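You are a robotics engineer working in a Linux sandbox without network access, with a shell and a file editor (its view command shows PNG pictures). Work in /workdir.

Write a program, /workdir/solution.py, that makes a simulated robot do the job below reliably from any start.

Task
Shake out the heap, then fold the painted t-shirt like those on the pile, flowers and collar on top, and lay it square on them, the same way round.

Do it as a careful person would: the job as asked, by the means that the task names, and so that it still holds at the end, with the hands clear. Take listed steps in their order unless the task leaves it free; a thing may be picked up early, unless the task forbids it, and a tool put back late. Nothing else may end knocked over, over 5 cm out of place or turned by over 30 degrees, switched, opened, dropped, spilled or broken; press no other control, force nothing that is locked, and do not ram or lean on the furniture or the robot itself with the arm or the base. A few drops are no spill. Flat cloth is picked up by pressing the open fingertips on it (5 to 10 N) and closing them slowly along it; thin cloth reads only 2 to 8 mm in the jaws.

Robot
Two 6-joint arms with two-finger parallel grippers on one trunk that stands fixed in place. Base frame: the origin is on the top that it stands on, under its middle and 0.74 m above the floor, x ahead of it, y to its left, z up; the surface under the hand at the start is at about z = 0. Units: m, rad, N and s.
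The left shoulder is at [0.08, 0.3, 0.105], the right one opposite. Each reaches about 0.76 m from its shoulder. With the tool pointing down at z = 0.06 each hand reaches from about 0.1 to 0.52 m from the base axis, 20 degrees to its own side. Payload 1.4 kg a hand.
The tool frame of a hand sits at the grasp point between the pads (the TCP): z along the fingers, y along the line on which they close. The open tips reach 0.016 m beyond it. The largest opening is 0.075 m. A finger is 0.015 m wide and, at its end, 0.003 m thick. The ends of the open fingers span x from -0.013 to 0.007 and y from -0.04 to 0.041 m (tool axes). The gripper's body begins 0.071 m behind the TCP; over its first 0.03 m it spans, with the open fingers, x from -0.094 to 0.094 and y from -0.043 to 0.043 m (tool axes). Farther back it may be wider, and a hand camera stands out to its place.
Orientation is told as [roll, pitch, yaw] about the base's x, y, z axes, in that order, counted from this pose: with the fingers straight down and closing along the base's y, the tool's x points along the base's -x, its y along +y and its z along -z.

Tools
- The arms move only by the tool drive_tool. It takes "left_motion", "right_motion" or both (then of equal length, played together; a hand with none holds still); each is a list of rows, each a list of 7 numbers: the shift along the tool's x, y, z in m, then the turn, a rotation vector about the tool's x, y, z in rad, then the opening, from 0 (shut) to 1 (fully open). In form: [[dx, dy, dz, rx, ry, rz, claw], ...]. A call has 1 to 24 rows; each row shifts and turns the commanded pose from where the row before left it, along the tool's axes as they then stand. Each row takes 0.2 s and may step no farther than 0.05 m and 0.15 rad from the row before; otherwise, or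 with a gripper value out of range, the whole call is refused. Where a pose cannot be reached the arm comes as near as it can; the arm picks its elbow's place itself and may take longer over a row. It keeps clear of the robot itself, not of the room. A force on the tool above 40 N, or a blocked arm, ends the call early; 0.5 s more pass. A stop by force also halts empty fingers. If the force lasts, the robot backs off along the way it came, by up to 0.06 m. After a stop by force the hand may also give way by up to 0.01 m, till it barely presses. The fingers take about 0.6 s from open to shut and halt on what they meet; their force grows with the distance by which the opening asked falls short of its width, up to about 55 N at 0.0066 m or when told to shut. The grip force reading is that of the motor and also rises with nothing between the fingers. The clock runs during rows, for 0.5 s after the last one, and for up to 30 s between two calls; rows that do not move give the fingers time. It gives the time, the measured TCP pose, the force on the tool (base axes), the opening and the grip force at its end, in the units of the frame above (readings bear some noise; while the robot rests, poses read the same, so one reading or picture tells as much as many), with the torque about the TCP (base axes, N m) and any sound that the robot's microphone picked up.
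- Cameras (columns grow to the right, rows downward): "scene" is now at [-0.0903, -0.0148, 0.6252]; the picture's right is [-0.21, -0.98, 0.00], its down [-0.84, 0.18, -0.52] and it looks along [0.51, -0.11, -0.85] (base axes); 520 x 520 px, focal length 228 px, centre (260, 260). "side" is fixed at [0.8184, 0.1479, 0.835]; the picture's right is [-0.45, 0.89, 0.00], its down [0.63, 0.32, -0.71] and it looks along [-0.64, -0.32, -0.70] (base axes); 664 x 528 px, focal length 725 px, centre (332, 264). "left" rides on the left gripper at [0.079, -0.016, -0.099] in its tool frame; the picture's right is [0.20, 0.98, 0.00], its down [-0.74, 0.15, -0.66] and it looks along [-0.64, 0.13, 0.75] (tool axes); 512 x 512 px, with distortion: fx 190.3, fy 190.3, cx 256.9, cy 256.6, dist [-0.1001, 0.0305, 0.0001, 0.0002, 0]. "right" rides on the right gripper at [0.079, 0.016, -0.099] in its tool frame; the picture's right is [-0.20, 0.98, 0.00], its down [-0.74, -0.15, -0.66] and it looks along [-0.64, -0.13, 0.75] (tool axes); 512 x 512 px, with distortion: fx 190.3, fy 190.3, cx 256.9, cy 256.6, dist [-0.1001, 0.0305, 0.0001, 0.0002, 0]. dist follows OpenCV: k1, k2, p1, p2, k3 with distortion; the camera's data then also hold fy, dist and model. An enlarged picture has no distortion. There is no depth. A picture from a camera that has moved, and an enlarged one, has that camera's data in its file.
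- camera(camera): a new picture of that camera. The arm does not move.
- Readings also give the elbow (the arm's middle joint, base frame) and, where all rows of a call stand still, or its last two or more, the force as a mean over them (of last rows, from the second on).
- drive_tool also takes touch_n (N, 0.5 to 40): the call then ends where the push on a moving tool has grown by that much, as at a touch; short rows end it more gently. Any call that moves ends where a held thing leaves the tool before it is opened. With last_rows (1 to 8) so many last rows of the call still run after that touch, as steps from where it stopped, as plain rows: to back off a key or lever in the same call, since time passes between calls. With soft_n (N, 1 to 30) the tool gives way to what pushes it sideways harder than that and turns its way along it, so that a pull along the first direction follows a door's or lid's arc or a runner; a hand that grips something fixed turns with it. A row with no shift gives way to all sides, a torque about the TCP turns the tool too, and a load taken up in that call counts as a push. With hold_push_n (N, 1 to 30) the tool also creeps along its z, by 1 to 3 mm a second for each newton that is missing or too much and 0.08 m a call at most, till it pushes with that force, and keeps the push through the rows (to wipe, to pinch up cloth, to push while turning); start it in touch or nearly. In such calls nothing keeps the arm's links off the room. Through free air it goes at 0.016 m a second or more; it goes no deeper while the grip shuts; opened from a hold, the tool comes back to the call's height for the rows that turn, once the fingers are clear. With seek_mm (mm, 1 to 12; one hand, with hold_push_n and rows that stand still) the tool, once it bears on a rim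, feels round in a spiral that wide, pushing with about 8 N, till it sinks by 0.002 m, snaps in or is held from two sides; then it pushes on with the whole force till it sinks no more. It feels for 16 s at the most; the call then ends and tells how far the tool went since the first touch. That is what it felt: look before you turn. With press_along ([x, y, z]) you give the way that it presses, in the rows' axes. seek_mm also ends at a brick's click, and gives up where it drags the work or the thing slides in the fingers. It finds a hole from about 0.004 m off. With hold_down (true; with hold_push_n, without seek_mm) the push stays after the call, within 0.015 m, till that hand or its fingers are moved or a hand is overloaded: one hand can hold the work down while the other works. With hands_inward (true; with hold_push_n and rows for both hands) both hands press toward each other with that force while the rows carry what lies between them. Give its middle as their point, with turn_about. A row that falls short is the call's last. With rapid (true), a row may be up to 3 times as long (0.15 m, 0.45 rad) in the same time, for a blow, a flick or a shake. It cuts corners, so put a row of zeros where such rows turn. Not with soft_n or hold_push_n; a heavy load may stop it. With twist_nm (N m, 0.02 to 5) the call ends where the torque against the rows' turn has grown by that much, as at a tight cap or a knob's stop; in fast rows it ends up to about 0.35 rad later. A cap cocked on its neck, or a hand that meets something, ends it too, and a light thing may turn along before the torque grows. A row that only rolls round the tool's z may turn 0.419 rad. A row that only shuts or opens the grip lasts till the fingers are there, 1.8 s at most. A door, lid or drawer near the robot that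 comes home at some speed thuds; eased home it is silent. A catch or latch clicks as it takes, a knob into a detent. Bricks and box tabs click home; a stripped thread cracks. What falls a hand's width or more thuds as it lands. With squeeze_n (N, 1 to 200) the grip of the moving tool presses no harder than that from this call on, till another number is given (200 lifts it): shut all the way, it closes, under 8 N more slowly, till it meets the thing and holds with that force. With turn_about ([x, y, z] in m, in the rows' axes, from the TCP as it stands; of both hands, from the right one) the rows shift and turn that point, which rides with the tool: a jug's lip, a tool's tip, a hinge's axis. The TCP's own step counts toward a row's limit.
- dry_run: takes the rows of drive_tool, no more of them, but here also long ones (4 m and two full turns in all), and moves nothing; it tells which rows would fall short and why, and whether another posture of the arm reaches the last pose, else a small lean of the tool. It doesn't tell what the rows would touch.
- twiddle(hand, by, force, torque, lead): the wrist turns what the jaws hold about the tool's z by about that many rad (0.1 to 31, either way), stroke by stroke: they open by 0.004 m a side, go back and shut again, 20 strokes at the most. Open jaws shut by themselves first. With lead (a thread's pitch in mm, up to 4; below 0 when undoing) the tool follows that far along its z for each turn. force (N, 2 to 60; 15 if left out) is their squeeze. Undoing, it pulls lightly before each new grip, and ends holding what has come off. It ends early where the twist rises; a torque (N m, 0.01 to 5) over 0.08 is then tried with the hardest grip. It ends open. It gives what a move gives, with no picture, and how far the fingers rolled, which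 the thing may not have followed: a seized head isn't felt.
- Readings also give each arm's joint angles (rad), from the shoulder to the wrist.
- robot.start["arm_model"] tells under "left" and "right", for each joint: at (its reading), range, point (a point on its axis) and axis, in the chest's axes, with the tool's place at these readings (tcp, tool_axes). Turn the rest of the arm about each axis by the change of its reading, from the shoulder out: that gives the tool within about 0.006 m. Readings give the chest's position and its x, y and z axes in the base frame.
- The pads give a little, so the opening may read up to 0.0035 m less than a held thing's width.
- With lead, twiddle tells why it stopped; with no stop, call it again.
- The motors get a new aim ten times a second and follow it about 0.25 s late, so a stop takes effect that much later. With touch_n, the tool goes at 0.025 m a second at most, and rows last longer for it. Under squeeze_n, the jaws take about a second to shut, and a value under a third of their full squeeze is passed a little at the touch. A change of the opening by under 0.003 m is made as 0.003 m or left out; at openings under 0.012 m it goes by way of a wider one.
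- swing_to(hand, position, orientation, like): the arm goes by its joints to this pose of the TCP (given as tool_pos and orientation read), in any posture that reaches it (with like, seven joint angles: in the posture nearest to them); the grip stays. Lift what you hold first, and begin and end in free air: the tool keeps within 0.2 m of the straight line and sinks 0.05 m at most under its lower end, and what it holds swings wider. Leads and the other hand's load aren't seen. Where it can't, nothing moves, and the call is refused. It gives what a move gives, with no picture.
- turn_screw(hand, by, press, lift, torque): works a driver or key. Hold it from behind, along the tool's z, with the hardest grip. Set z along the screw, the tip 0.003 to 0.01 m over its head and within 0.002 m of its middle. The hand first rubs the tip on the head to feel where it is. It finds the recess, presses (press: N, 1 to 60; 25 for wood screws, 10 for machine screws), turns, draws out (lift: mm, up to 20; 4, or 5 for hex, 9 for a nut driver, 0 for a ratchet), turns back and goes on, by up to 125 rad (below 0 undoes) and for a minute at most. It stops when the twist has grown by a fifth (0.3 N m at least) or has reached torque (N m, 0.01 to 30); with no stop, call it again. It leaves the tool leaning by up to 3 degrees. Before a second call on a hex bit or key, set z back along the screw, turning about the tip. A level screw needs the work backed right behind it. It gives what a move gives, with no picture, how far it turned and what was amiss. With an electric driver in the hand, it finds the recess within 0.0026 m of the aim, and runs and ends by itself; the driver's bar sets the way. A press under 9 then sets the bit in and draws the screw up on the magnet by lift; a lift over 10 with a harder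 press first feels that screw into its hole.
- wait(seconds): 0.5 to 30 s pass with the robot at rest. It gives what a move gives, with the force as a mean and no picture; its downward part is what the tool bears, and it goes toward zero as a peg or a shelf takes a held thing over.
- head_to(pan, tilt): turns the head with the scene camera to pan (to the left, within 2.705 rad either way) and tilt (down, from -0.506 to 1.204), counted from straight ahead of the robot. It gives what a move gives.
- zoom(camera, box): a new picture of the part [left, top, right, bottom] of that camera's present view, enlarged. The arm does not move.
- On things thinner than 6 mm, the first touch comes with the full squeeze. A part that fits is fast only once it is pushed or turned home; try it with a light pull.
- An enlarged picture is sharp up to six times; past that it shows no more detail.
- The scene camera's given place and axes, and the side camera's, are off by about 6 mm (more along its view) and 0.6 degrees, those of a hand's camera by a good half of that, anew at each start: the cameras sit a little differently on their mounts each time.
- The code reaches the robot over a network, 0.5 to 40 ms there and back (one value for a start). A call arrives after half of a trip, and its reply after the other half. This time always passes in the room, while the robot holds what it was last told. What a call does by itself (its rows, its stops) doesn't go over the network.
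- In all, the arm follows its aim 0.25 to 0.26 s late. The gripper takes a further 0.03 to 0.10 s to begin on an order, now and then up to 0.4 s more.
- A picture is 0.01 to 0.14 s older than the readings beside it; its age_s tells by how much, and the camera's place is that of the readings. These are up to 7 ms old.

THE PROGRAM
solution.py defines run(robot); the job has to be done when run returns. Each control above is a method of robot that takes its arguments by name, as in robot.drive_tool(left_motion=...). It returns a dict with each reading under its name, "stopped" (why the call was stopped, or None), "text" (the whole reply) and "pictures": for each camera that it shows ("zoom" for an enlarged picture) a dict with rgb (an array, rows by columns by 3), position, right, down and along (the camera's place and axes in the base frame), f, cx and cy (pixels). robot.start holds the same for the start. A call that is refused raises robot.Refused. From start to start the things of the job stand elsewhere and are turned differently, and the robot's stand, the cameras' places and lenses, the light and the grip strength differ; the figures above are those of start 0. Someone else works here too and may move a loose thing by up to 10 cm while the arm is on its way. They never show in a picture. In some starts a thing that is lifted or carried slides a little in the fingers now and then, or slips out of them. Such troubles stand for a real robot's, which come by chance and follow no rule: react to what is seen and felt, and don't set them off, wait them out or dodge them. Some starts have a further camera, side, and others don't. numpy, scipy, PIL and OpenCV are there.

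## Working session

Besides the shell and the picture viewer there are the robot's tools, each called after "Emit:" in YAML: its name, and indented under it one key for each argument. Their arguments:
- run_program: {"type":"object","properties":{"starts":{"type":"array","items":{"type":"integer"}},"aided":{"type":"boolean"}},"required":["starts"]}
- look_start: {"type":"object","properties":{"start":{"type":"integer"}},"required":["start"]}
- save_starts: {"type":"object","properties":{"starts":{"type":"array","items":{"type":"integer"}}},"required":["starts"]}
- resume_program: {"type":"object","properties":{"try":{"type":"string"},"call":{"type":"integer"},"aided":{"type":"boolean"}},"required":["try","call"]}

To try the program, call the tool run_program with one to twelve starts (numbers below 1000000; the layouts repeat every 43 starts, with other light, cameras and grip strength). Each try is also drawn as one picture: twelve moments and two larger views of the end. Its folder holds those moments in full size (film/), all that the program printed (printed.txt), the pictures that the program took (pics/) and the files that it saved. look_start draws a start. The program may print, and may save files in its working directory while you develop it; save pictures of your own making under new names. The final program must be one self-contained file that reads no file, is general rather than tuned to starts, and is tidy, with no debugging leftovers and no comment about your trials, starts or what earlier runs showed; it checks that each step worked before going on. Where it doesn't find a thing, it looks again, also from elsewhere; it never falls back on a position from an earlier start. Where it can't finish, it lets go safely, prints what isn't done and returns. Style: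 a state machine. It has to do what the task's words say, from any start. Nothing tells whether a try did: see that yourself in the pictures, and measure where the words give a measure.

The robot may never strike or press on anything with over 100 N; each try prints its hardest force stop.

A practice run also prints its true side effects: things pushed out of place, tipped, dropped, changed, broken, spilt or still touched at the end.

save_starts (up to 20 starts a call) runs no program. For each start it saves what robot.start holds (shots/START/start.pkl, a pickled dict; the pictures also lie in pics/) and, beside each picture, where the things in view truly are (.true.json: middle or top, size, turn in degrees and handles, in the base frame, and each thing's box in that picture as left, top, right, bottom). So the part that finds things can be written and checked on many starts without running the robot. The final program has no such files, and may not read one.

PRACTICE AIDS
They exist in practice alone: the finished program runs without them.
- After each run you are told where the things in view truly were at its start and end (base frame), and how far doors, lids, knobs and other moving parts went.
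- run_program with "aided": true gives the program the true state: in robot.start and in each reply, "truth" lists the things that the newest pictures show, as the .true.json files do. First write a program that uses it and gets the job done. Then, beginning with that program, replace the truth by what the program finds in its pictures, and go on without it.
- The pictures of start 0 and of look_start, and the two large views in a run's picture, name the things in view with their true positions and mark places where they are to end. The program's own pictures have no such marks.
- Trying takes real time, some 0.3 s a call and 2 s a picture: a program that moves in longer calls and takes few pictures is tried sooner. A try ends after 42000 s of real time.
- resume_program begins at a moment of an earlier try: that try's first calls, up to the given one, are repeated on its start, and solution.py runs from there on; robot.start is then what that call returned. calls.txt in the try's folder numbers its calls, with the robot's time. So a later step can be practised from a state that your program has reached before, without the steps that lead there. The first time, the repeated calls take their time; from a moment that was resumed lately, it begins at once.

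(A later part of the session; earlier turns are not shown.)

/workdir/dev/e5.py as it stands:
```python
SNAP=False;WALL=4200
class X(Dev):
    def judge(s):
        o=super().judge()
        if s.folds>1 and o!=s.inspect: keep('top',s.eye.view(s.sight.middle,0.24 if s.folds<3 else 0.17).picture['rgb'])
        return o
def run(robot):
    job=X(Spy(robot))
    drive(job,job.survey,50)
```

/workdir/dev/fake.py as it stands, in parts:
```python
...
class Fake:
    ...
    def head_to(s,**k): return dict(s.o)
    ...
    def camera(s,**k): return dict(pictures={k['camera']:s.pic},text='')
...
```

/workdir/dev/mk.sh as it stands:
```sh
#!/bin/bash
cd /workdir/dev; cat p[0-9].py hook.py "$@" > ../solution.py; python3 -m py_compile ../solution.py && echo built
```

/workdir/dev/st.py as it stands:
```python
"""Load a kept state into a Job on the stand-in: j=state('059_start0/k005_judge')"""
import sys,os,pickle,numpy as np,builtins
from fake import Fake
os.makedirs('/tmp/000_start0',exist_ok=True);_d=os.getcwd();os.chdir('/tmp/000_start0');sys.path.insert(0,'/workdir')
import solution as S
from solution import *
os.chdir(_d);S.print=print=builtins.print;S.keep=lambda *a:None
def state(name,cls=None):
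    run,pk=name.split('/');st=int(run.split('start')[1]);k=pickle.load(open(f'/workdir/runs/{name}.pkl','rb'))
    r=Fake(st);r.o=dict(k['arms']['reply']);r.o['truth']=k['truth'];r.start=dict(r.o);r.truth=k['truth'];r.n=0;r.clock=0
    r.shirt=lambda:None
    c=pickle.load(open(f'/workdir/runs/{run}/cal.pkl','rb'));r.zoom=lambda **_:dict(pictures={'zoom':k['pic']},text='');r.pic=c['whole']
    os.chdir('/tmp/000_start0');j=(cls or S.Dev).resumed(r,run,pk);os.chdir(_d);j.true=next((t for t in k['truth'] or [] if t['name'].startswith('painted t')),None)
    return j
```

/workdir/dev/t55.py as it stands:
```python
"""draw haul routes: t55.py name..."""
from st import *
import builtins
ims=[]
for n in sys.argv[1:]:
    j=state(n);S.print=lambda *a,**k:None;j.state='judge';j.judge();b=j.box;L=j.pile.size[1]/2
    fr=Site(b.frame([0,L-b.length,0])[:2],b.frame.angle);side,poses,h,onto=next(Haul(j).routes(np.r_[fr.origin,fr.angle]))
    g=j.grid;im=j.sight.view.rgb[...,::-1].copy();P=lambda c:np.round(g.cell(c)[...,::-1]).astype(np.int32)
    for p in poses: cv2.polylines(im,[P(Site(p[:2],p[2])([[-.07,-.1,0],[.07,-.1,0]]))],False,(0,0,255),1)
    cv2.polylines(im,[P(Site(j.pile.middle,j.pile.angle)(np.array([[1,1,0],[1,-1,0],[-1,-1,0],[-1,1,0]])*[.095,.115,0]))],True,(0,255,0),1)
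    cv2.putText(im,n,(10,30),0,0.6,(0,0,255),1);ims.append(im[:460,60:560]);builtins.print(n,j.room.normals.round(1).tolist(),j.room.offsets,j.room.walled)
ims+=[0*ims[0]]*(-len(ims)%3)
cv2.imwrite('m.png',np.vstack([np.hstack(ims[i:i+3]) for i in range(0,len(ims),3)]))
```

View /workdir/dev/m.png

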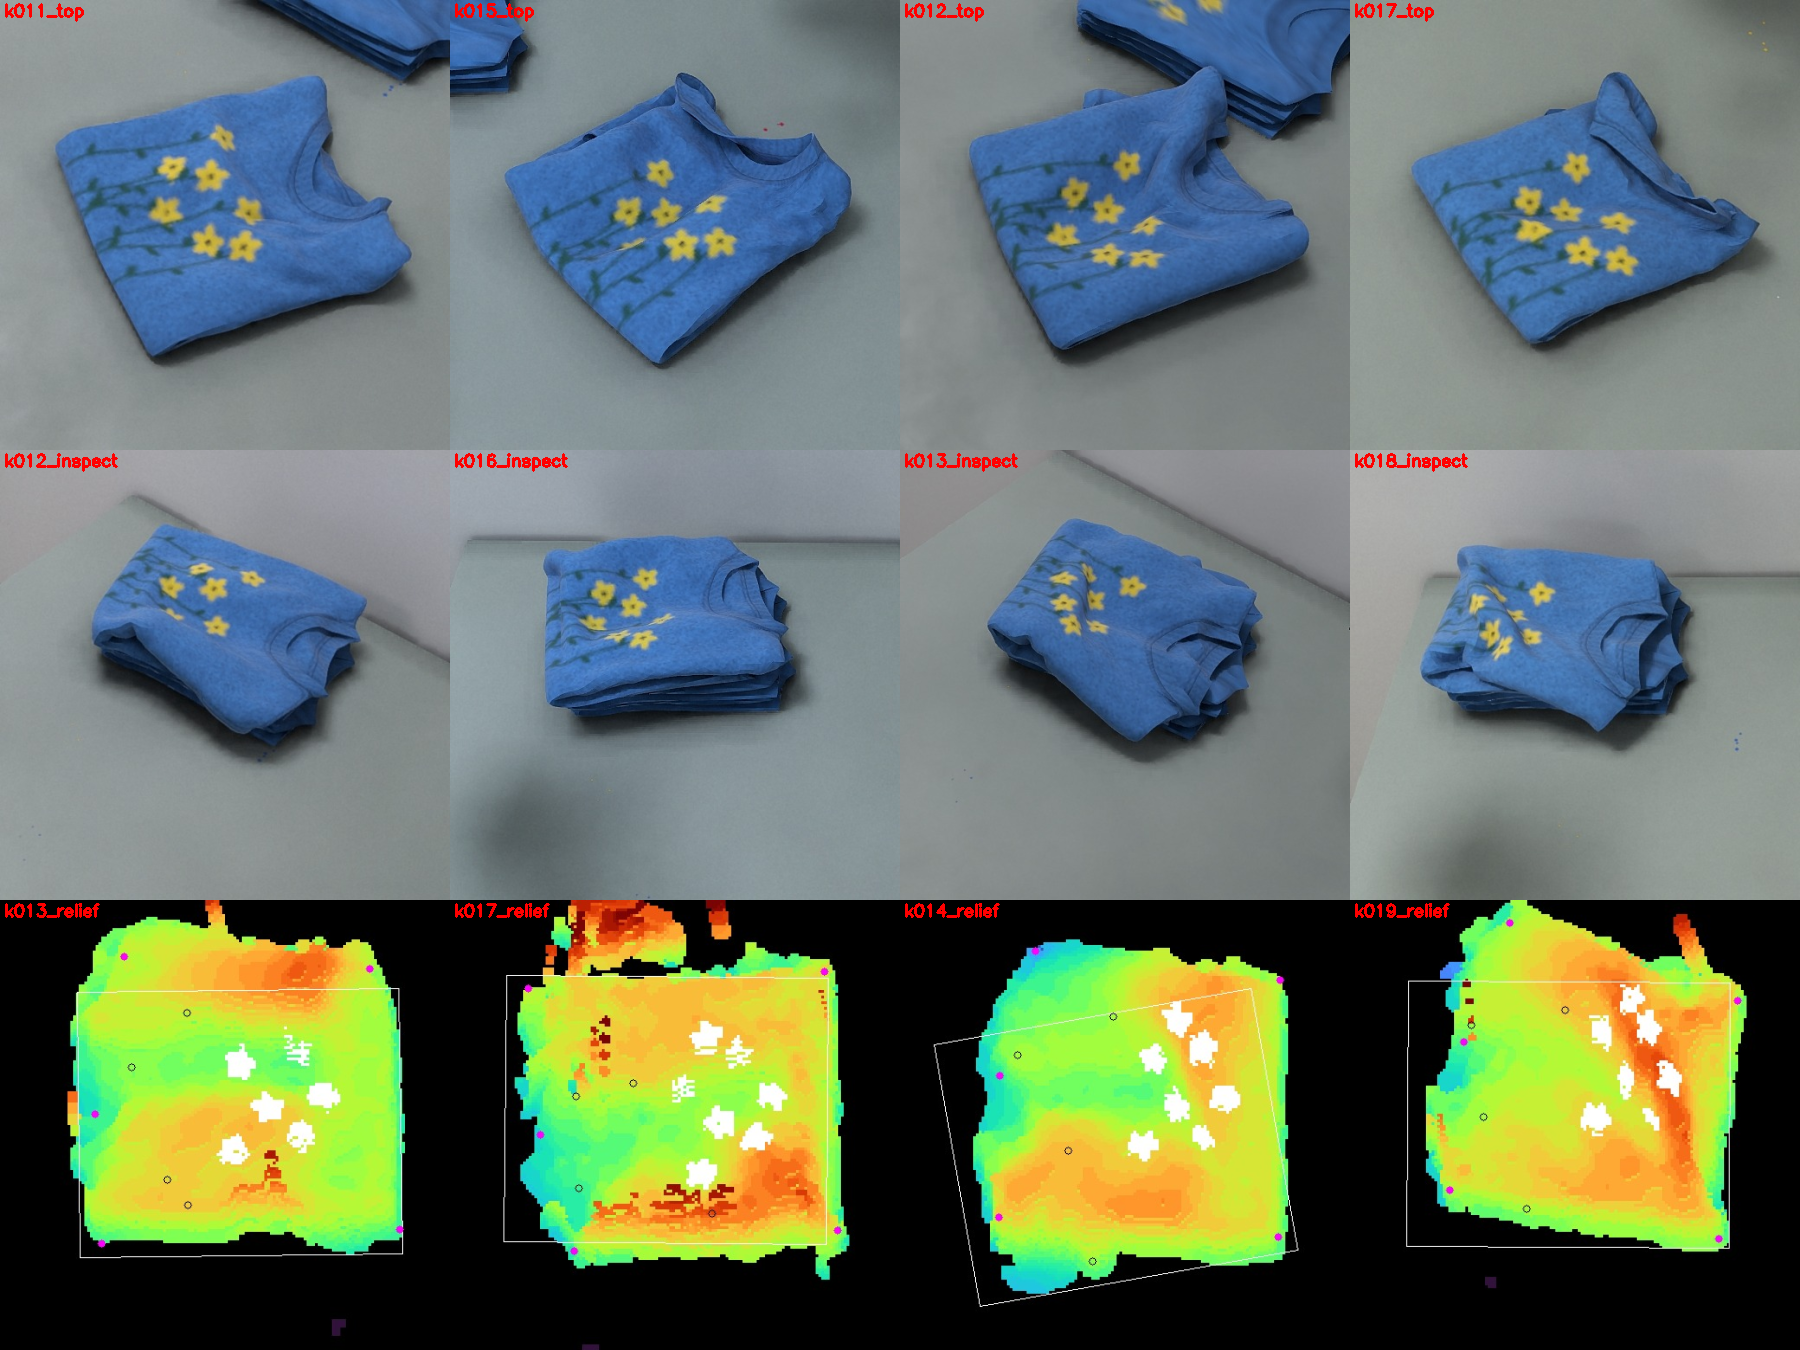

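```bash
cd /workdir/dev; ./mk.sh e3.py e5.py; for s in 0 14 19 21; do echo "=== $s"; awk '/STATE stack/,/STATE inspect/' ../runs/089_start$s/log.txt | cut -c1-260; done; python3 t55.py 089_start0/k010_judge 089_start14/k014_judge 089_start19/k011_judge 089_start21/k016_judge 089_start3/k014_judge 089_start18/k010_judge
```

```text
built
=== 0
STATE stack call 167 t 268.0 wall 2582
  route 1 True [ 0.325 -0.185  1.047] 7.1
  course 3.0 19.9 0.0 [[0.0, 0.1, -1.8], [-0.1, -0.3, 1.4]]
  course 4.3 26.0 0.0 [[0.2, 0.4, 1.1], [-0.0, -0.1, 1.6]]
PINCH {'left': (array([ 0.231, -0.104]), array([ 0.03,  0.1 , -1.84])), 'right': (array([ 0.373, -0.057]), array([-0.06, -0.31,  1.38]))}
  faults [0.069, 0.013] {'left': array([ 0.23, -0.1 ,  0.06]), 'right': array([ 0.37, -0.06,  0.06])}
  [168 drive_tool wall 4 dt 7.8 t 275.8] L [0.2356, -0.1011, 0.0735] F[-3.1, 4.1, -1.4] w 0.04 R [0.3806, -0.0565, 0.0702] F[-1.8, 0.7, -0.4] w 0.0394
  [lag [-1. -2. -2.] [ 1. -1.  2.] tip [ 0.232 -0.102  0.057] [ 0.372 -0.056  0.053] 0
  [169 drive_tool wall 24 dt 1.9 t 277.7] L [0.2348, -0.1042, 0.0273] F[-2.3, 4.0, 9.4] w 0.0397 R [0.3829, -0.0573, 0.0259] F[2.1, -0.4, 11.8] w 0.0394
  [lag [ -2.  13. -35.] [  2. -10. -33.] tip [ 0.232 -0.105  0.01 ] [ 0.375 -0.057  0.009] 0
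  [170 drive_tool wall 45 dt 2.4 t 280.1] L [0.2399, -0.1105, 0.0275] F[1.1, -0.9, 10.4] w 0.0067 R [0.3763, -0.0616, 0.0255] F[0.6, 0.0, 12.0] w 0.0067
  [lag [ -7.  21. -38.] [  9.  -6. -35.] tip [ 0.237 -0.112  0.011] [ 0.368 -0.062  0.009] 0
  [171 drive_tool wall 21 dt 1.1 t 281.2] L [0.236, -0.1057, 0.0431] F[-1.1, 2.3, -1.8] w 0.0061 R [0.3759, -0.0588, 0.0401] F[-5.8, -2.6, -0.7] w 0.0061
  [lag [-3.  1. -1.] [6. 1. 2.] tip [ 0.233 -0.106  0.026] [ 0.367 -0.059  0.023] 0
  [172 drive_tool wall 88 dt 5.6 t 286.8] L [0.4114, -0.2039, 0.0434] F[-3.4, 6.8, -1.2] w 0.0061 R [0.4263, -0.3565, 0.0445] F[-1.0, 2.0, -0.7] w 0.0058
  [173 drive_tool wall 79 dt 4.7 t 291.5] L [0.473, -0.2413, 0.1316] F[3.5, -1.8, -0.3] w 0.0051 R [0.5877, -0.3528, 0.134] F[3.0, -1.8, 1.8] w 0.0061
  [lag [-5.  1. -5.] [13. -7.  3.] tip [ 0.471 -0.26   0.125] [ 0.591 -0.347  0.117] 0
  [174 drive_tool wall 25 dt 1.3 t 292.8] L [0.5546, -0.1801, 0.1241] F[-4.8, 2.2, 1.1] w 0.0051 R [0.6722, -0.2925, 0.13] F[-4.6, 1.9, 0.2] w 0.0061
  [lag [-10.  -0.  -5.] [ 14. -18.   6.] tip [ 0.556 -0.2    0.12 ] [ 0.683 -0.285  0.117] 0
  [175 drive_tool wall 30 dt 1.7 t 294.5] L [0.5665, -0.1584, 0.0786] F[-6.8, 2.5, 1.1] w 0.0051 R [0.6915, -0.2656, 0.0812] F[-11.7, 3.7, -0.8] w 0.0058
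  [lag [ -9.   2. -13.] [ 15. -18.   6.] tip [ 0.568 -0.178  0.073] [ 0.698 -0.263  0.065] 0
  [176 drive_tool wall 25 dt 1.7 t 296.2] L [0.5491, -0.1144, 0.1087] F[6.7, -3.7, -0.4] w 0.0301 R [0.6845, -0.2826, 0.1437] F[-5.0, 1.8, -1.5] w 0.0294
  [lag [1. 1. 2.] [-2. -2.  2.] tip [ 0.55  -0.133  0.102] [ 0.692 -0.281  0.128] 0
STATE inspect call 176 t 296.2 wall 2927
=== 14
STATE stack call 205 t 365.7 wall 3959
  route -1 True [ 0.36  -0.115  2.88 ] 2.6
  course 0.9 20.7 0.012 [[0.0, 0.1, -1.7], [0.0, -0.0, -0.4]]
  course 1.6 11.8 0.002 [[-0.0, 0.1, -1.5], [0.0, -0.0, -1.8]]
  course 1.8 7.4 0.001 [[0.0, 0.1, 1.3], [0.1, 0.2, -1.8]]
  course 4.9 9.9 0.003 [[0.2, 0.4, 1.1], [0.1, -0.1, -1.0]]
PINCH {'left': (array([0.378, 0.018]), array([0.03, 0.1 , 1.28])), 'right': (array([ 0.26 , -0.064]), array([ 0.06,  0.2 , -1.84]))}
  [206 drive_tool wall 6 dt 9.3 t 375.0] L [0.3704, 0.0179, 0.0698] F[2.4, -2.2, -0.1] w 0.0388 R [0.2607, -0.0683, 0.0694] F[0.8, 0.3, -0.7] w 0.0386
  [lag [ 1. -2.  0.] [-3. -4.  2.] tip [0.378 0.02  0.055] [ 0.263 -0.061  0.053] 0
  [207 drive_tool wall 27 dt 1.8 t 376.8] L [0.3697, 0.0145, 0.0199] F[-0.4, -0.4, 11.3] w 0.0388 R [0.2576, -0.0738, 0.021] F[-2.5, -0.7, 14.2] w 0.0384
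  [lag [ -6.   3. -26.] [-14.  -6. -22.] tip [0.377 0.016 0.005] [ 0.26  -0.066  0.005] 0
  [208 drive_tool wall 64 dt 2.3 t 379.1] L [0.3655, 0.0163, 0.0196] F[0.7, -1.5, 11.6] w 0.0074 R [0.2584, -0.0779, 0.0207] F[-3.7, -0.8, 12.1] w 0.0046
  [lag [ -3.   2. -28.] [-17.  -2. -24.] tip [0.373 0.018 0.004] [ 0.261 -0.071  0.005] 0
  [209 drive_tool wall 33 dt 1.2 t 380.3] L [0.3684, 0.016, 0.0371] F[-2.5, 2.3, -1.7] w 0.007 R [0.2594, -0.0743, 0.0377] F[-0.2, -1.8, -2.0] w 0.004
  [lag [ 3. -2.  3.] [-4. -1.  3.] tip [0.376 0.018 0.022] [ 0.262 -0.067  0.022] 0
  [210 drive_tool wall 102 dt 5.4 t 385.7] L [0.6074, 0.0488, 0.1202] F[8.1, -2.6, 2.6] w 0.0064 R [0.4777, 0.0024, 0.1292] F[-5.2, -3.8, -3.8] w 0.0036
  [211 drive_tool wall 25 dt 1.3 t 387.0] L [0.6102, 0.1254, 0.1207] F[6.7, -0.1, 1.9] w 0.0064 R [0.4802, 0.0774, 0.1254] F[-5.1, -4.6, -2.0] w 0.0036
  [lag [ 5.  1. 11.] [-2.  2.  3.] tip [0.621 0.12  0.109] [0.483 0.095 0.117] 0
  [212 drive_tool wall 32 dt 1.6 t 388.6] L [0.6171, 0.2212, 0.1379] F[-6.4, -1.0, -1.1] w 0.0064 R [0.4839, 0.1713, 0.1307] F[5.6, 4.6, 2.4] w 0.0036
  [lag [7. 3. 6.] [-9.  3. -3.] tip [0.627 0.218 0.125] [0.485 0.191 0.125] 0
  [213 drive_tool wall 21 dt 1.1 t 389.7] L [0.6133, 0.2528, 0.0737] F[-4.0, -1.4, -0.1] w 0.0064 R [0.4771, 0.2006, 0.0732] F[-2.4, -5.1, -0.5] w 0.0036
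  [lag [ 9.  3. 11.] [-13.   3.  -6.] tip [0.623 0.25  0.06 ] [0.478 0.22  0.068] 0
  [214 drive_tool wall 84 dt 7.2 t 396.9] L [0.605, 0.281, 0.1294] F[3.0, 0.4, 0.3] w 0.0304 R [0.4589, 0.1794, 0.1162] F[-4.7, -4.5, -2.1] w 0.0296
  [lag [-1. -1.  6.] [-2. -3.  7.] tip [0.62  0.278 0.121] [0.459 0.199 0.111] 0
STATE inspect call 214 t 396.9 wall 4358
=== 19
STATE stack call 173 t 299.4 wall 2870
  route 1 True [ 0.29  -0.15   1.047] 7.1
  course 4.7 15.6 0.0 [[0.0, -0.0, -1.8], [-0.1, -0.3, 1.4]]
  course 4.9 21.4 0.0 [[0.2, 0.4, 1.1], [-0.0, -0.2, 1.4]]
PINCH {'left': (array([ 0.23 , -0.101]), array([ 0.  , -0.  , -1.83])), 'right': (array([ 0.362, -0.058]), array([-0.05, -0.31,  1.4 ]))}
  faults [0.063, 0.006] {'left': array([ 0.23, -0.1 ,  0.06]), 'right': array([ 0.36, -0.06,  0.06])}
  [174 drive_tool wall 5 dt 9.1 t 308.5] L [0.2247, -0.1037, 0.0748] F[-1.3, 1.0, -0.1] w 0.0384 R [0.3664, -0.063, 0.0684] F[-4.4, -1.0, -0.1] w 0.0401
  [lag [ 1. -0. -1.] [-0. -2.  0.] tip [ 0.228 -0.101  0.056] [ 0.363 -0.057  0.055] 0
  [175 drive_tool wall 18 dt 1.8 t 310.3] L [0.2255, -0.1064, 0.0294] F[0.3, -0.5, 12.9] w 0.0381 R [0.3668, -0.0647, 0.0227] F[3.5, 0.1, 14.4] w 0.0401
  [lag [  1.  14. -34.] [  1. -11. -32.] tip [ 0.229 -0.104  0.011] [ 0.363 -0.058  0.009] 0
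  [176 drive_tool wall 43 dt 2.3 t 312.6] L [0.2287, -0.1111, 0.0294] F[3.0, -2.5, 12.6] w 0.0065 R [0.3605, -0.0692, 0.0224] F[2.9, -1.0, 13.2] w 0.0041
  [lag [ -3.  21. -36.] [  8.  -7. -34.] tip [ 0.233 -0.109  0.011] [ 0.356 -0.063  0.009] 0
  [177 drive_tool wall 22 dt 1.2 t 313.8] L [0.2276, -0.1066, 0.045] F[-1.0, 3.7, -2.1] w 0.0061 R [0.3616, -0.0673, 0.0357] F[3.9, 1.1, -0.7] w 0.0041
  [lag [-1.  2. -1.] [4. 1. 3.] tip [ 0.231 -0.104  0.026] [ 0.357 -0.061  0.022] 0
  [178 drive_tool wall 96 dt 5.3 t 319.1] L [0.3862, -0.1731, 0.0467] F[-3.5, 4.4, -1.3] w 0.0044 R [0.3767, -0.3087, 0.0393] F[-2.8, 3.5, -0.4] w 0.0037
  [179 drive_tool wall 79 dt 4.3 t 323.4] L [0.4152, -0.2219, 0.1254] F[-0.8, -0.2, -0.7] w 0.0041 R [0.5311, -0.3152, 0.1306] F[0.4, 0.4, 1.6] w 0.0037
  [lag [-5.  3.  7.] [10. -6.  1.] tip [ 0.419 -0.234  0.113] [ 0.537 -0.309  0.119] 0
  [180 drive_tool wall 21 dt 1.2 t 324.6] L [0.4884, -0.1543, 0.1328] F[7.0, -5.1, -1.1] w 0.0041 R [0.6083, -0.2499, 0.1292] F[-10.7, 2.4, -3.3] w 0.0037
  [lag [-7.  3.  6.] [ 15. -12.   3.] tip [ 0.494 -0.166  0.121] [ 0.614 -0.242  0.118] 0
  [181 drive_tool wall 24 dt 1.0 t 325.6] L [0.5045, -0.1328, 0.0933] F[4.1, -2.5, 1.1] w 0.0041 R [0.6243, -0.228, 0.0792] F[-4.8, 2.2, 0.3] w 0.0037
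  [lag [-7.  6. -8.] [ 18. -14.   0.] tip [ 0.51  -0.144  0.08 ] [ 0.63  -0.22   0.068] 0
  [182 drive_tool wall 39 dt 2.2 t 327.8] L [0.4949, -0.0934, 0.13] F[-3.4, 1.8, -0.8] w 0.0303 R [0.6284, -0.2517, 0.134] F[-7.2, 2.1, -2.1] w 0.0303
  [lag [1. 3. 5.] [-2. -4.  4.] tip [ 0.499 -0.104  0.117] [ 0.635 -0.244  0.123] 0
STATE inspect call 182 t 327.8 wall 3222
=== 21
STATE stack call 244 t 449.1 wall 3881
  route -1 True [ 0.43  -0.115 -2.88 ] 1.6
  course 1.1 23.0 0.018 [[0.0, 0.2, -1.8], [0.1, -0.0, -0.4]]
  course 1.8 17.4 0.013 [[0.0, 0.2, -1.6], [0.0, -0.0, -1.8]]
  course 1.9 13.6 0.012 [[0.0, 0.2, 1.3], [0.0, 0.2, -1.8]]
PINCH {'left': (array([ 0.384, -0.042]), array([0.05, 0.2 , 1.34])), 'right': (array([ 0.27 , -0.099]), array([ 0.05,  0.2 , -1.8 ]))}
  [245 drive_tool wall 5 dt 7.9 t 457.0] L [0.3812, -0.0363, 0.0744] F[-4.7, 5.1, -2.5] w 0.0392 R [0.2698, -0.0959, 0.0768] F[-0.1, 1.6, 1.0] w 0.0392
  [lag [-0. -5. -3.] [-2. -0. -3.] tip [ 0.385 -0.036  0.058] [ 0.272 -0.099  0.058] 0
  [246 drive_tool wall 32 dt 1.8 t 458.8] L [0.38, -0.0421, 0.0222] F[-2.4, 2.1, 8.5] w 0.0392 R [0.2699, -0.0939, 0.0283] F[-2.0, 0.5, 18.0] w 0.0392
  [lag [ -6.   2. -31.] [-15.  -5. -26.] tip [ 0.383 -0.042  0.006] [ 0.272 -0.096  0.009] 0
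  [247 drive_tool wall 76 dt 2.3 t 461.1] L [0.3746, -0.0401, 0.0219] F[-0.7, -1.3, 10.7] w 0.0059 R [0.2749, -0.0927, 0.0296] F[-2.3, -0.6, 14.7] w 0.0063
  [lag [ -1.   1. -33.] [-22.  -6. -29.] tip [ 0.378 -0.04   0.006] [ 0.277 -0.095  0.011] 0
  [248 drive_tool wall 50 dt 1.7 t 462.8] L [0.3739, -0.0439, 0.0419] F[-2.6, 1.5, -1.1] w 0.0044 R [0.2737, -0.0944, 0.0449] F[1.0, 0.6, -0.4] w 0.0044
  [lag [ 7. -3. -1.] [-8. -2. -1.] tip [ 0.377 -0.044  0.026] [ 0.276 -0.097  0.026] 0
  [249 drive_tool wall 140 dt 5.5 t 468.3] L [0.6503, 0.1894, 0.1268] F[4.0, -0.2, 1.8] w 0.0041 R [0.5403, 0.154, 0.1313] F[2.1, -0.1, -0.1] w 0.0041
  [lag [8. 6. 3.] [-12.   8.  -2.] tip [0.66  0.185 0.117] [0.546 0.165 0.122] 0
  [250 drive_tool wall 34 dt 1.6 t 469.9] L [0.6596, 0.29, 0.1258] F[-8.9, -2.2, -1.4] w 0.0041 R [0.5452, 0.2469, 0.1253] F[-4.0, -7.6, -0.5] w 0.0041
  [lag [14.  6.  8.] [-22.  17.  -1.] tip [0.67  0.287 0.116] [0.552 0.259 0.12 ] 0
  faults [0.004, 0.012] {'left': array([0.69, 0.33, 0.07]), 'right': array([0.53, 0.31, 0.06])}
  [251 drive_tool wall 45 dt 1.8 t 471.7] L [0.6653, 0.3193, 0.0755] F[1.8, 0.3, 0.3] w 0.0041 R [0.539, 0.2832, 0.0816] F[-0.5, -5.8, 1.4] w 0.0041
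  [lag [10.  9.  8.] [-22.  18. -15.] tip [0.676 0.317 0.065] [0.55  0.294 0.079] 0
  [252 drive_tool wall 149 dt 12.1 t 483.8] L [0.6593, 0.3505, 0.1294] F[1.0, 0.7, -0.5] w 0.0303 R [0.4888, 0.262, 0.0967] F[-2.5, -6.0, 0.2] w 0.03
  [lag [-4. -1.  8.] [-2.  3. 12.] tip [0.67  0.349 0.119] [0.499 0.273 0.092] 0
STATE inspect call 252 t 483.8 wall 4416
089_start0/k010_judge [[0.7, 0.7], [-0.7, 0.7], [-0.7, -0.7], [0.7, -0.7]] [0.44  0.52  0.41  0.815] [False False  True  True]
089_start14/k014_judge [[1.0, 0.0], [-0.0, 1.0], [-1.0, -0.0], [0.0, -1.0]] [0.755 0.4   0.25  0.44 ] [ True False False  True]
089_start19/k011_judge [[0.7, 0.7], [-0.7, 0.7], [-0.7, -0.7], [0.7, -0.7]] [0.445 0.505 0.4   0.825] [False False  True  True]
089_start21/k016_judge [[1.0, 0.0], [-0.0, 1.0], [-1.0, -0.0], [0.0, -1.0]] [0.79  0.4   0.235 0.455] [ True False False  True]
089_start3/k014_judge [[1.0, 0.0], [-0.0, 1.0], [-1.0, -0.0], [0.0, -1.0]] [0.76  0.38  0.225 0.45 ] [ True False False  True]
089_start18/k010_judge [[0.7, 0.7], [-0.7, 0.7], [-0.7, -0.7], [0.7, -0.7]] [0.445 0.545 0.4   0.765] [False False  True  True]
```

View /workdir/dev/m.png

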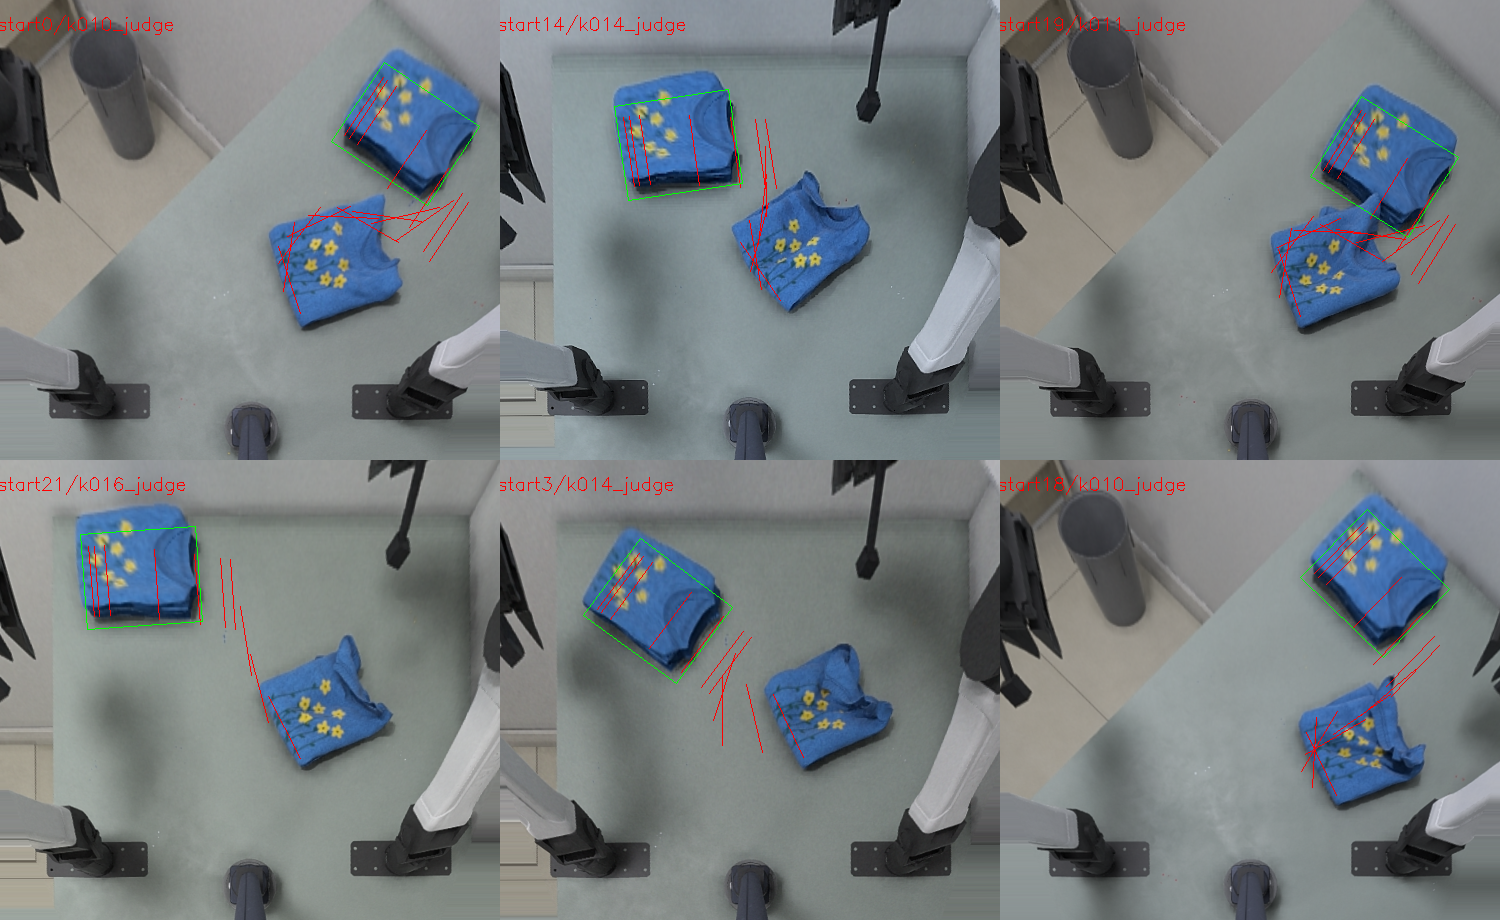

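```bash
cd /workdir/dev; cat > e6.py <<'E'
def run(robot):
    out=[]
    for pan in (-1.6,1.6,0.0):
        robot.head_to(pan=pan,tilt=0.98);out.append(robot.camera(camera='scene')['pictures']['scene'])
    pickle.dump(out,open('pans.pkl','wb'))
E
./mk.sh e6.py
```

```text
built
```

Emit:
run_program:
  starts: [23,0,7,15,20,11,13,9,10,2,32,16]

```text
start 23: the program ran to its end; ended at 7 s after 6 calls; force stops 0; side effects: none; picture: runs/090_start23/film.png
truly, at the start (base frame, m): painted t-shirt middle [0.247, -0.033, 0.027], its own corners (two of the hem, then the upper outer ends) [[0.241, -0.042, 0.001], [0.293, -0.014, 0.001], [0.329, 0.003, 0.002], [0.165, -0.074, 0.001]], the middle of its top edge [0.353, -0.048, 0.003], 24% lying open; folded blue t-shirt middle [0.534, -0.173, 0.031], turned 129.0 degrees; folded blue t-shirt middle [0.533, -0.181, 0.01], turned 127.0 degrees
truly, at the end (base frame, m): painted t-shirt middle [0.247, -0.033, 0.027], its own corners (two of the hem, then the upper outer ends) [[0.241, -0.042, 0.001], [0.293, -0.014, 0.001], [0.329, 0.003, 0.002], [0.165, -0.074, 0.001]], the middle of its top edge [0.353, -0.048, 0.003], 24% lying open; folded blue t-shirt middle [0.534, -0.173, 0.031], turned 129.0 degrees; folded blue t-shirt middle [0.533, -0.181, 0.01], turned 127.0 degrees

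start 0: the program ran to its end; ended at 7 s after 6 calls; force stops 0; side effects: none; picture: runs/090_start0/film.png
truly, at the start (base frame, m): painted t-shirt middle [0.298, -0.049, 0.028], its own corners (two of the hem, then the upper outer ends) [[0.298, 0.017, 0.002], [0.222, -0.035, 0.002], [0.205, -0.071, 0.001], [0.365, 0.016, 0.001]], the middle of its top edge [0.305, -0.15, 0.002], 20% lying open; folded blue t-shirt middle [0.589, -0.306, 0.031], turned 146.0 degrees; folded blue t-shirt middle [0.591, -0.314, 0.01], turned 143.0 degrees
truly, at the end (base frame, m): painted t-shirt middle [0.298, -0.049, 0.028], its own corners (two of the hem, then the upper outer ends) [[0.298, 0.017, 0.002], [0.222, -0.035, 0.002], [0.205, -0.071, 0.001], [0.365, 0.016, 0.001]], the middle of its top edge [0.305, -0.15, 0.002], 20% lying open; folded blue t-shirt middle [0.589, -0.306, 0.031], turned 146.0 degrees; folded blue t-shirt middle [0.591, -0.314, 0.01], turned 143.0 degrees

start 7: the program ran to its end; ended at 7 s after 6 calls; force stops 0; side effects: none; picture: runs/090_start7/film.png
truly, at the start (base frame, m): painted t-shirt middle [0.254, -0.009, 0.027], its own corners (two of the hem, then the upper outer ends) [[0.245, -0.003, 0.001], [0.27, -0.056, 0.001], [0.286, -0.092, 0.002], [0.216, 0.075, 0.001]], the middle of its top edge [0.234, -0.114, 0.003], 24% lying open; folded blue t-shirt middle [0.487, -0.223, 0.031], turned 110.0 degrees; folded blue t-shirt middle [0.484, -0.231, 0.01], turned 108.0 degrees
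truly, at the end (base frame, m): painted t-shirt middle [0.254, -0.009, 0.027], its own corners (two of the hem, then the upper outer ends) [[0.245, -0.003, 0.001], [0.27, -0.056, 0.001], [0.286, -0.092, 0.002], [0.216, 0.075, 0.001]], the middle of its top edge [0.234, -0.114, 0.003], 24% lying open; folded blue t-shirt middle [0.487, -0.223, 0.031], turned 110.0 degrees; folded blue t-shirt middle [0.484, -0.231, 0.01], turned 108.0 degrees

start 15: the program ran to its end; ended at 7 s after 6 calls; force stops 0; side effects: none; picture: runs/090_start15/film.png
truly, at the start (base frame, m): painted t-shirt middle [0.253, -0.031, 0.028], its own corners (two of the hem, then the upper outer ends) [[0.208, -0.078, 0.002], [0.298, -0.094, 0.002], [0.336, -0.08, 0.001], [0.16, -0.031, 0.001]], the middle of its top edge [0.319, 0.047, 0.002], 20% lying open; folded blue t-shirt middle [0.512, -0.183, 0.031], turned 121.0 degrees; folded blue t-shirt middle [0.51, -0.191, 0.01], turned 118.0 degrees
truly, at the end (base frame, m): painted t-shirt middle [0.253, -0.031, 0.028], its own corners (two of the hem, then the upper outer ends) [[0.208, -0.078, 0.002], [0.298, -0.094, 0.002], [0.336, -0.08, 0.001], [0.16, -0.031, 0.001]], the middle of its top edge [0.319, 0.047, 0.002], 20% lying open; folded blue t-shirt middle [0.512, -0.183, 0.031], turned 121.0 degrees; folded blue t-shirt middle [0.51, -0.191, 0.01], turned 118.0 degrees

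start 20: the program ran to its end; ended at 7 s after 6 calls; force stops 0; side effects: none; picture: runs/090_start20/film.png
truly, at the start (base frame, m): painted t-shirt middle [0.203, -0.036, 0.027], its own corners (two of the hem, then the upper outer ends) [[0.213, -0.04, 0.001], [0.174, 0.004, 0.001], [0.147, 0.034, 0.002], [0.263, -0.105, 0.001]], the middle of its top edge [0.191, 0.071, 0.003], 25% lying open; folded blue t-shirt middle [0.506, -0.16, 0.031], turned 131.0 degrees; folded blue t-shirt middle [0.506, -0.168, 0.01], turned 129.0 degrees
truly, at the end (base frame, m): painted t-shirt middle [0.203, -0.036, 0.027], its own corners (two of the hem, then the upper outer ends) [[0.213, -0.04, 0.001], [0.174, 0.004, 0.001], [0.147, 0.034, 0.002], [0.263, -0.105, 0.001]], the middle of its top edge [0.191, 0.071, 0.003], 25% lying open; folded blue t-shirt middle [0.506, -0.16, 0.031], turned 131.0 degrees; folded blue t-shirt middle [0.506, -0.168, 0.01], turned 129.0 degrees

start 11: the program ran to its end; ended at 8 s after 6 calls; force stops 0; side effects: none; picture: runs/090_start11/film.png
truly, at the start (base frame, m): painted t-shirt middle [0.187, 0.146, 0.027], its own corners (two of the hem, then the upper outer ends) [[0.182, 0.136, 0.001], [0.231, 0.168, 0.001], [0.266, 0.188, 0.002], [0.108, 0.098, 0.001]], the middle of its top edge [0.294, 0.139, 0.003], 24% lying open; folded blue t-shirt middle [0.38, 0.403, 0.031], turned -131.0 degrees; folded blue t-shirt middle [0.388, 0.404, 0.01], turned -134.0 degrees
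truly, at the end (base frame, m): painted t-shirt middle [0.187, 0.146, 0.027], its own corners (two of the hem, then the upper outer ends) [[0.182, 0.136, 0.001], [0.231, 0.168, 0.001], [0.266, 0.188, 0.002], [0.108, 0.098, 0.001]], the middle of its top edge [0.294, 0.139, 0.003], 24% lying open; folded blue t-shirt middle [0.38, 0.403, 0.031], turned -131.0 degrees; folded blue t-shirt middle [0.388, 0.404, 0.01], turned -134.0 degrees

start 13: the program ran to its end; ended at 8 s after 6 calls; force stops 0; side effects: none; picture: runs/090_start13/film.png
truly, at the start (base frame, m): painted t-shirt middle [0.14, 0.08, 0.028], its own corners (two of the hem, then the upper outer ends) [[0.201, 0.058, 0.002], [0.179, 0.147, 0.002], [0.15, 0.176, 0.001], [0.178, -0.005, 0.001]], the middle of its top edge [0.042, 0.108, 0.002], 20% lying open; folded blue t-shirt middle [0.378, 0.366, 0.031], turned -151.0 degrees; folded blue t-shirt middle [0.386, 0.364, 0.01], turned -153.0 degrees
truly, at the end (base frame, m): painted t-shirt middle [0.14, 0.08, 0.028], its own corners (two of the hem, then the upper outer ends) [[0.201, 0.058, 0.002], [0.179, 0.147, 0.002], [0.15, 0.176, 0.001], [0.178, -0.005, 0.001]], the middle of its top edge [0.042, 0.108, 0.002], 20% lying open; folded blue t-shirt middle [0.378, 0.366, 0.031], turned -151.0 degrees; folded blue t-shirt middle [0.386, 0.364, 0.01], turned -153.0 degrees

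start 9: the program ran to its end; ended at 8 s after 6 calls; force stops 0; side effects: none; picture: runs/090_start9/film.png
truly, at the start (base frame, m): painted t-shirt middle [0.186, 0.112, 0.027], its own corners (two of the hem, then the upper outer ends) [[0.179, 0.104, 0.001], [0.234, 0.123, 0.001], [0.273, 0.135, 0.002], [0.099, 0.084, 0.001]], the middle of its top edge [0.289, 0.08, 0.003], 24% lying open; folded blue t-shirt middle [0.496, 0.227, 0.031], turned 166.0 degrees; folded blue t-shirt middle [0.5, 0.221, 0.01], turned 164.0 degrees
truly, at the end (base frame, m): painted t-shirt middle [0.186, 0.112, 0.027], its own corners (two of the hem, then the upper outer ends) [[0.179, 0.104, 0.001], [0.234, 0.123, 0.001], [0.273, 0.135, 0.002], [0.099, 0.084, 0.001]], the middle of its top edge [0.289, 0.08, 0.003], 24% lying open; folded blue t-shirt middle [0.496, 0.227, 0.031], turned 166.0 degrees; folded blue t-shirt middle [0.5, 0.221, 0.01], turned 164.0 degrees; pink painted ornament middle [0.412, -0.405, 0.56], turned -110.0 degrees

start 10: the program ran to its end; ended at 8 s after 6 calls; force stops 0; side effects: none; picture: runs/090_start10/film.png
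truly, at the start (base frame, m): painted t-shirt middle [0.201, 0.135, 0.027], its own corners (two of the hem, then the upper outer ends) [[0.196, 0.144, 0.001], [0.196, 0.086, 0.001], [0.195, 0.046, 0.002], [0.203, 0.227, 0.001]], the middle of its top edge [0.138, 0.048, 0.003], 24% lying open; folded blue t-shirt middle [0.519, 0.132, 0.031], turned -150.0 degrees; folded blue t-shirt middle [0.527, 0.13, 0.01], turned -153.0 degrees
truly, at the end (base frame, m): painted t-shirt middle [0.201, 0.135, 0.027], its own corners (two of the hem, then the upper outer ends) [[0.196, 0.144, 0.001], [0.196, 0.086, 0.001], [0.195, 0.046, 0.002], [0.203, 0.227, 0.001]], the middle of its top edge [0.138, 0.048, 0.003], 24% lying open; folded blue t-shirt middle [0.519, 0.132, 0.031], turned -150.0 degrees; folded blue t-shirt middle [0.527, 0.13, 0.01], turned -153.0 degrees; pink painted ornament middle [0.412, -0.405, 0.56], turned -110.0 degrees

start 2: the program ran to its end; ended at 7 s after 6 calls; force stops 0; side effects: none; picture: runs/090_start2/film.png
truly, at the start (base frame, m): painted t-shirt middle [0.194, 0.111, 0.028], its own corners (two of the hem, then the upper outer ends) [[0.149, 0.063, 0.002], [0.24, 0.049, 0.002], [0.278, 0.064, 0.001], [0.101, 0.109, 0.001]], the middle of its top edge [0.258, 0.19, 0.002], 20% lying open; folded blue t-shirt middle [0.542, 0.139, 0.031], turned 162.0 degrees; folded blue t-shirt middle [0.546, 0.131, 0.01], turned 159.0 degrees; pink painted ornament middle [0.412, -0.405, 0.56], turned -110.0 degrees
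truly, at the end (base frame, m): painted t-shirt middle [0.194, 0.111, 0.028], its own corners (two of the hem, then the upper outer ends) [[0.149, 0.063, 0.002], [0.24, 0.049, 0.002], [0.278, 0.064, 0.001], [0.101, 0.109, 0.001]], the middle of its top edge [0.258, 0.19, 0.002], 20% lying open; folded blue t-shirt middle [0.542, 0.139, 0.031], turned 162.0 degrees; folded blue t-shirt middle [0.546, 0.131, 0.01], turned 159.0 degrees; pink painted ornament middle [0.412, -0.405, 0.56], turned -110.0 degrees

start 32: the program ran to its end; ended at 7 s after 6 calls; force stops 0; side effects: none; picture: runs/090_start32/film.png
truly, at the start (base frame, m): painted t-shirt middle [0.255, -0.032, 0.028], its own corners (two of the hem, then the upper outer ends) [[0.219, -0.087, 0.002], [0.311, -0.086, 0.002], [0.345, -0.065, 0.001], [0.163, -0.05, 0.001]], the middle of its top edge [0.305, 0.057, 0.002], 20% lying open; folded blue t-shirt middle [0.612, -0.22, 0.031], turned 126.0 degrees; folded blue t-shirt middle [0.611, -0.229, 0.01], turned 123.0 degrees
truly, at the end (base frame, m): painted t-shirt middle [0.255, -0.032, 0.028], its own corners (two of the hem, then the upper outer ends) [[0.219, -0.087, 0.002], [0.311, -0.086, 0.002], [0.345, -0.065, 0.001], [0.163, -0.05, 0.001]], the middle of its top edge [0.305, 0.057, 0.002], 20% lying open; folded blue t-shirt middle [0.612, -0.22, 0.031], turned 126.0 degrees; folded blue t-shirt middle [0.611, -0.229, 0.01], turned 123.0 degrees

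start 16: the program ran to its end; ended at 7 s after 6 calls; force stops 0; side effects: none; picture: runs/090_start16/film.png
truly, at the start (base frame, m): painted t-shirt middle [0.273, -0.037, 0.027], its own corners (two of the hem, then the upper outer ends) [[0.282, -0.041, 0.001], [0.247, 0.005, 0.001], [0.223, 0.038, 0.002], [0.327, -0.111, 0.001]], the middle of its top edge [0.27, 0.07, 0.003], 24% lying open; folded blue t-shirt middle [0.535, -0.264, 0.031], turned 153.0 degrees; folded blue t-shirt middle [0.538, -0.272, 0.01], turned 150.0 degrees
truly, at the end (base frame, m): painted t-shirt middle [0.273, -0.037, 0.027], its own corners (two of the hem, then the upper outer ends) [[0.282, -0.041, 0.001], [0.247, 0.005, 0.001], [0.223, 0.038, 0.002], [0.327, -0.111, 0.001]], the middle of its top edge [0.27, 0.07, 0.003], 24% lying open; folded blue t-shirt middle [0.535, -0.264, 0.031], turned 153.0 degrees; folded blue t-shirt middle [0.538, -0.272, 0.01], turned 150.0 degrees
```

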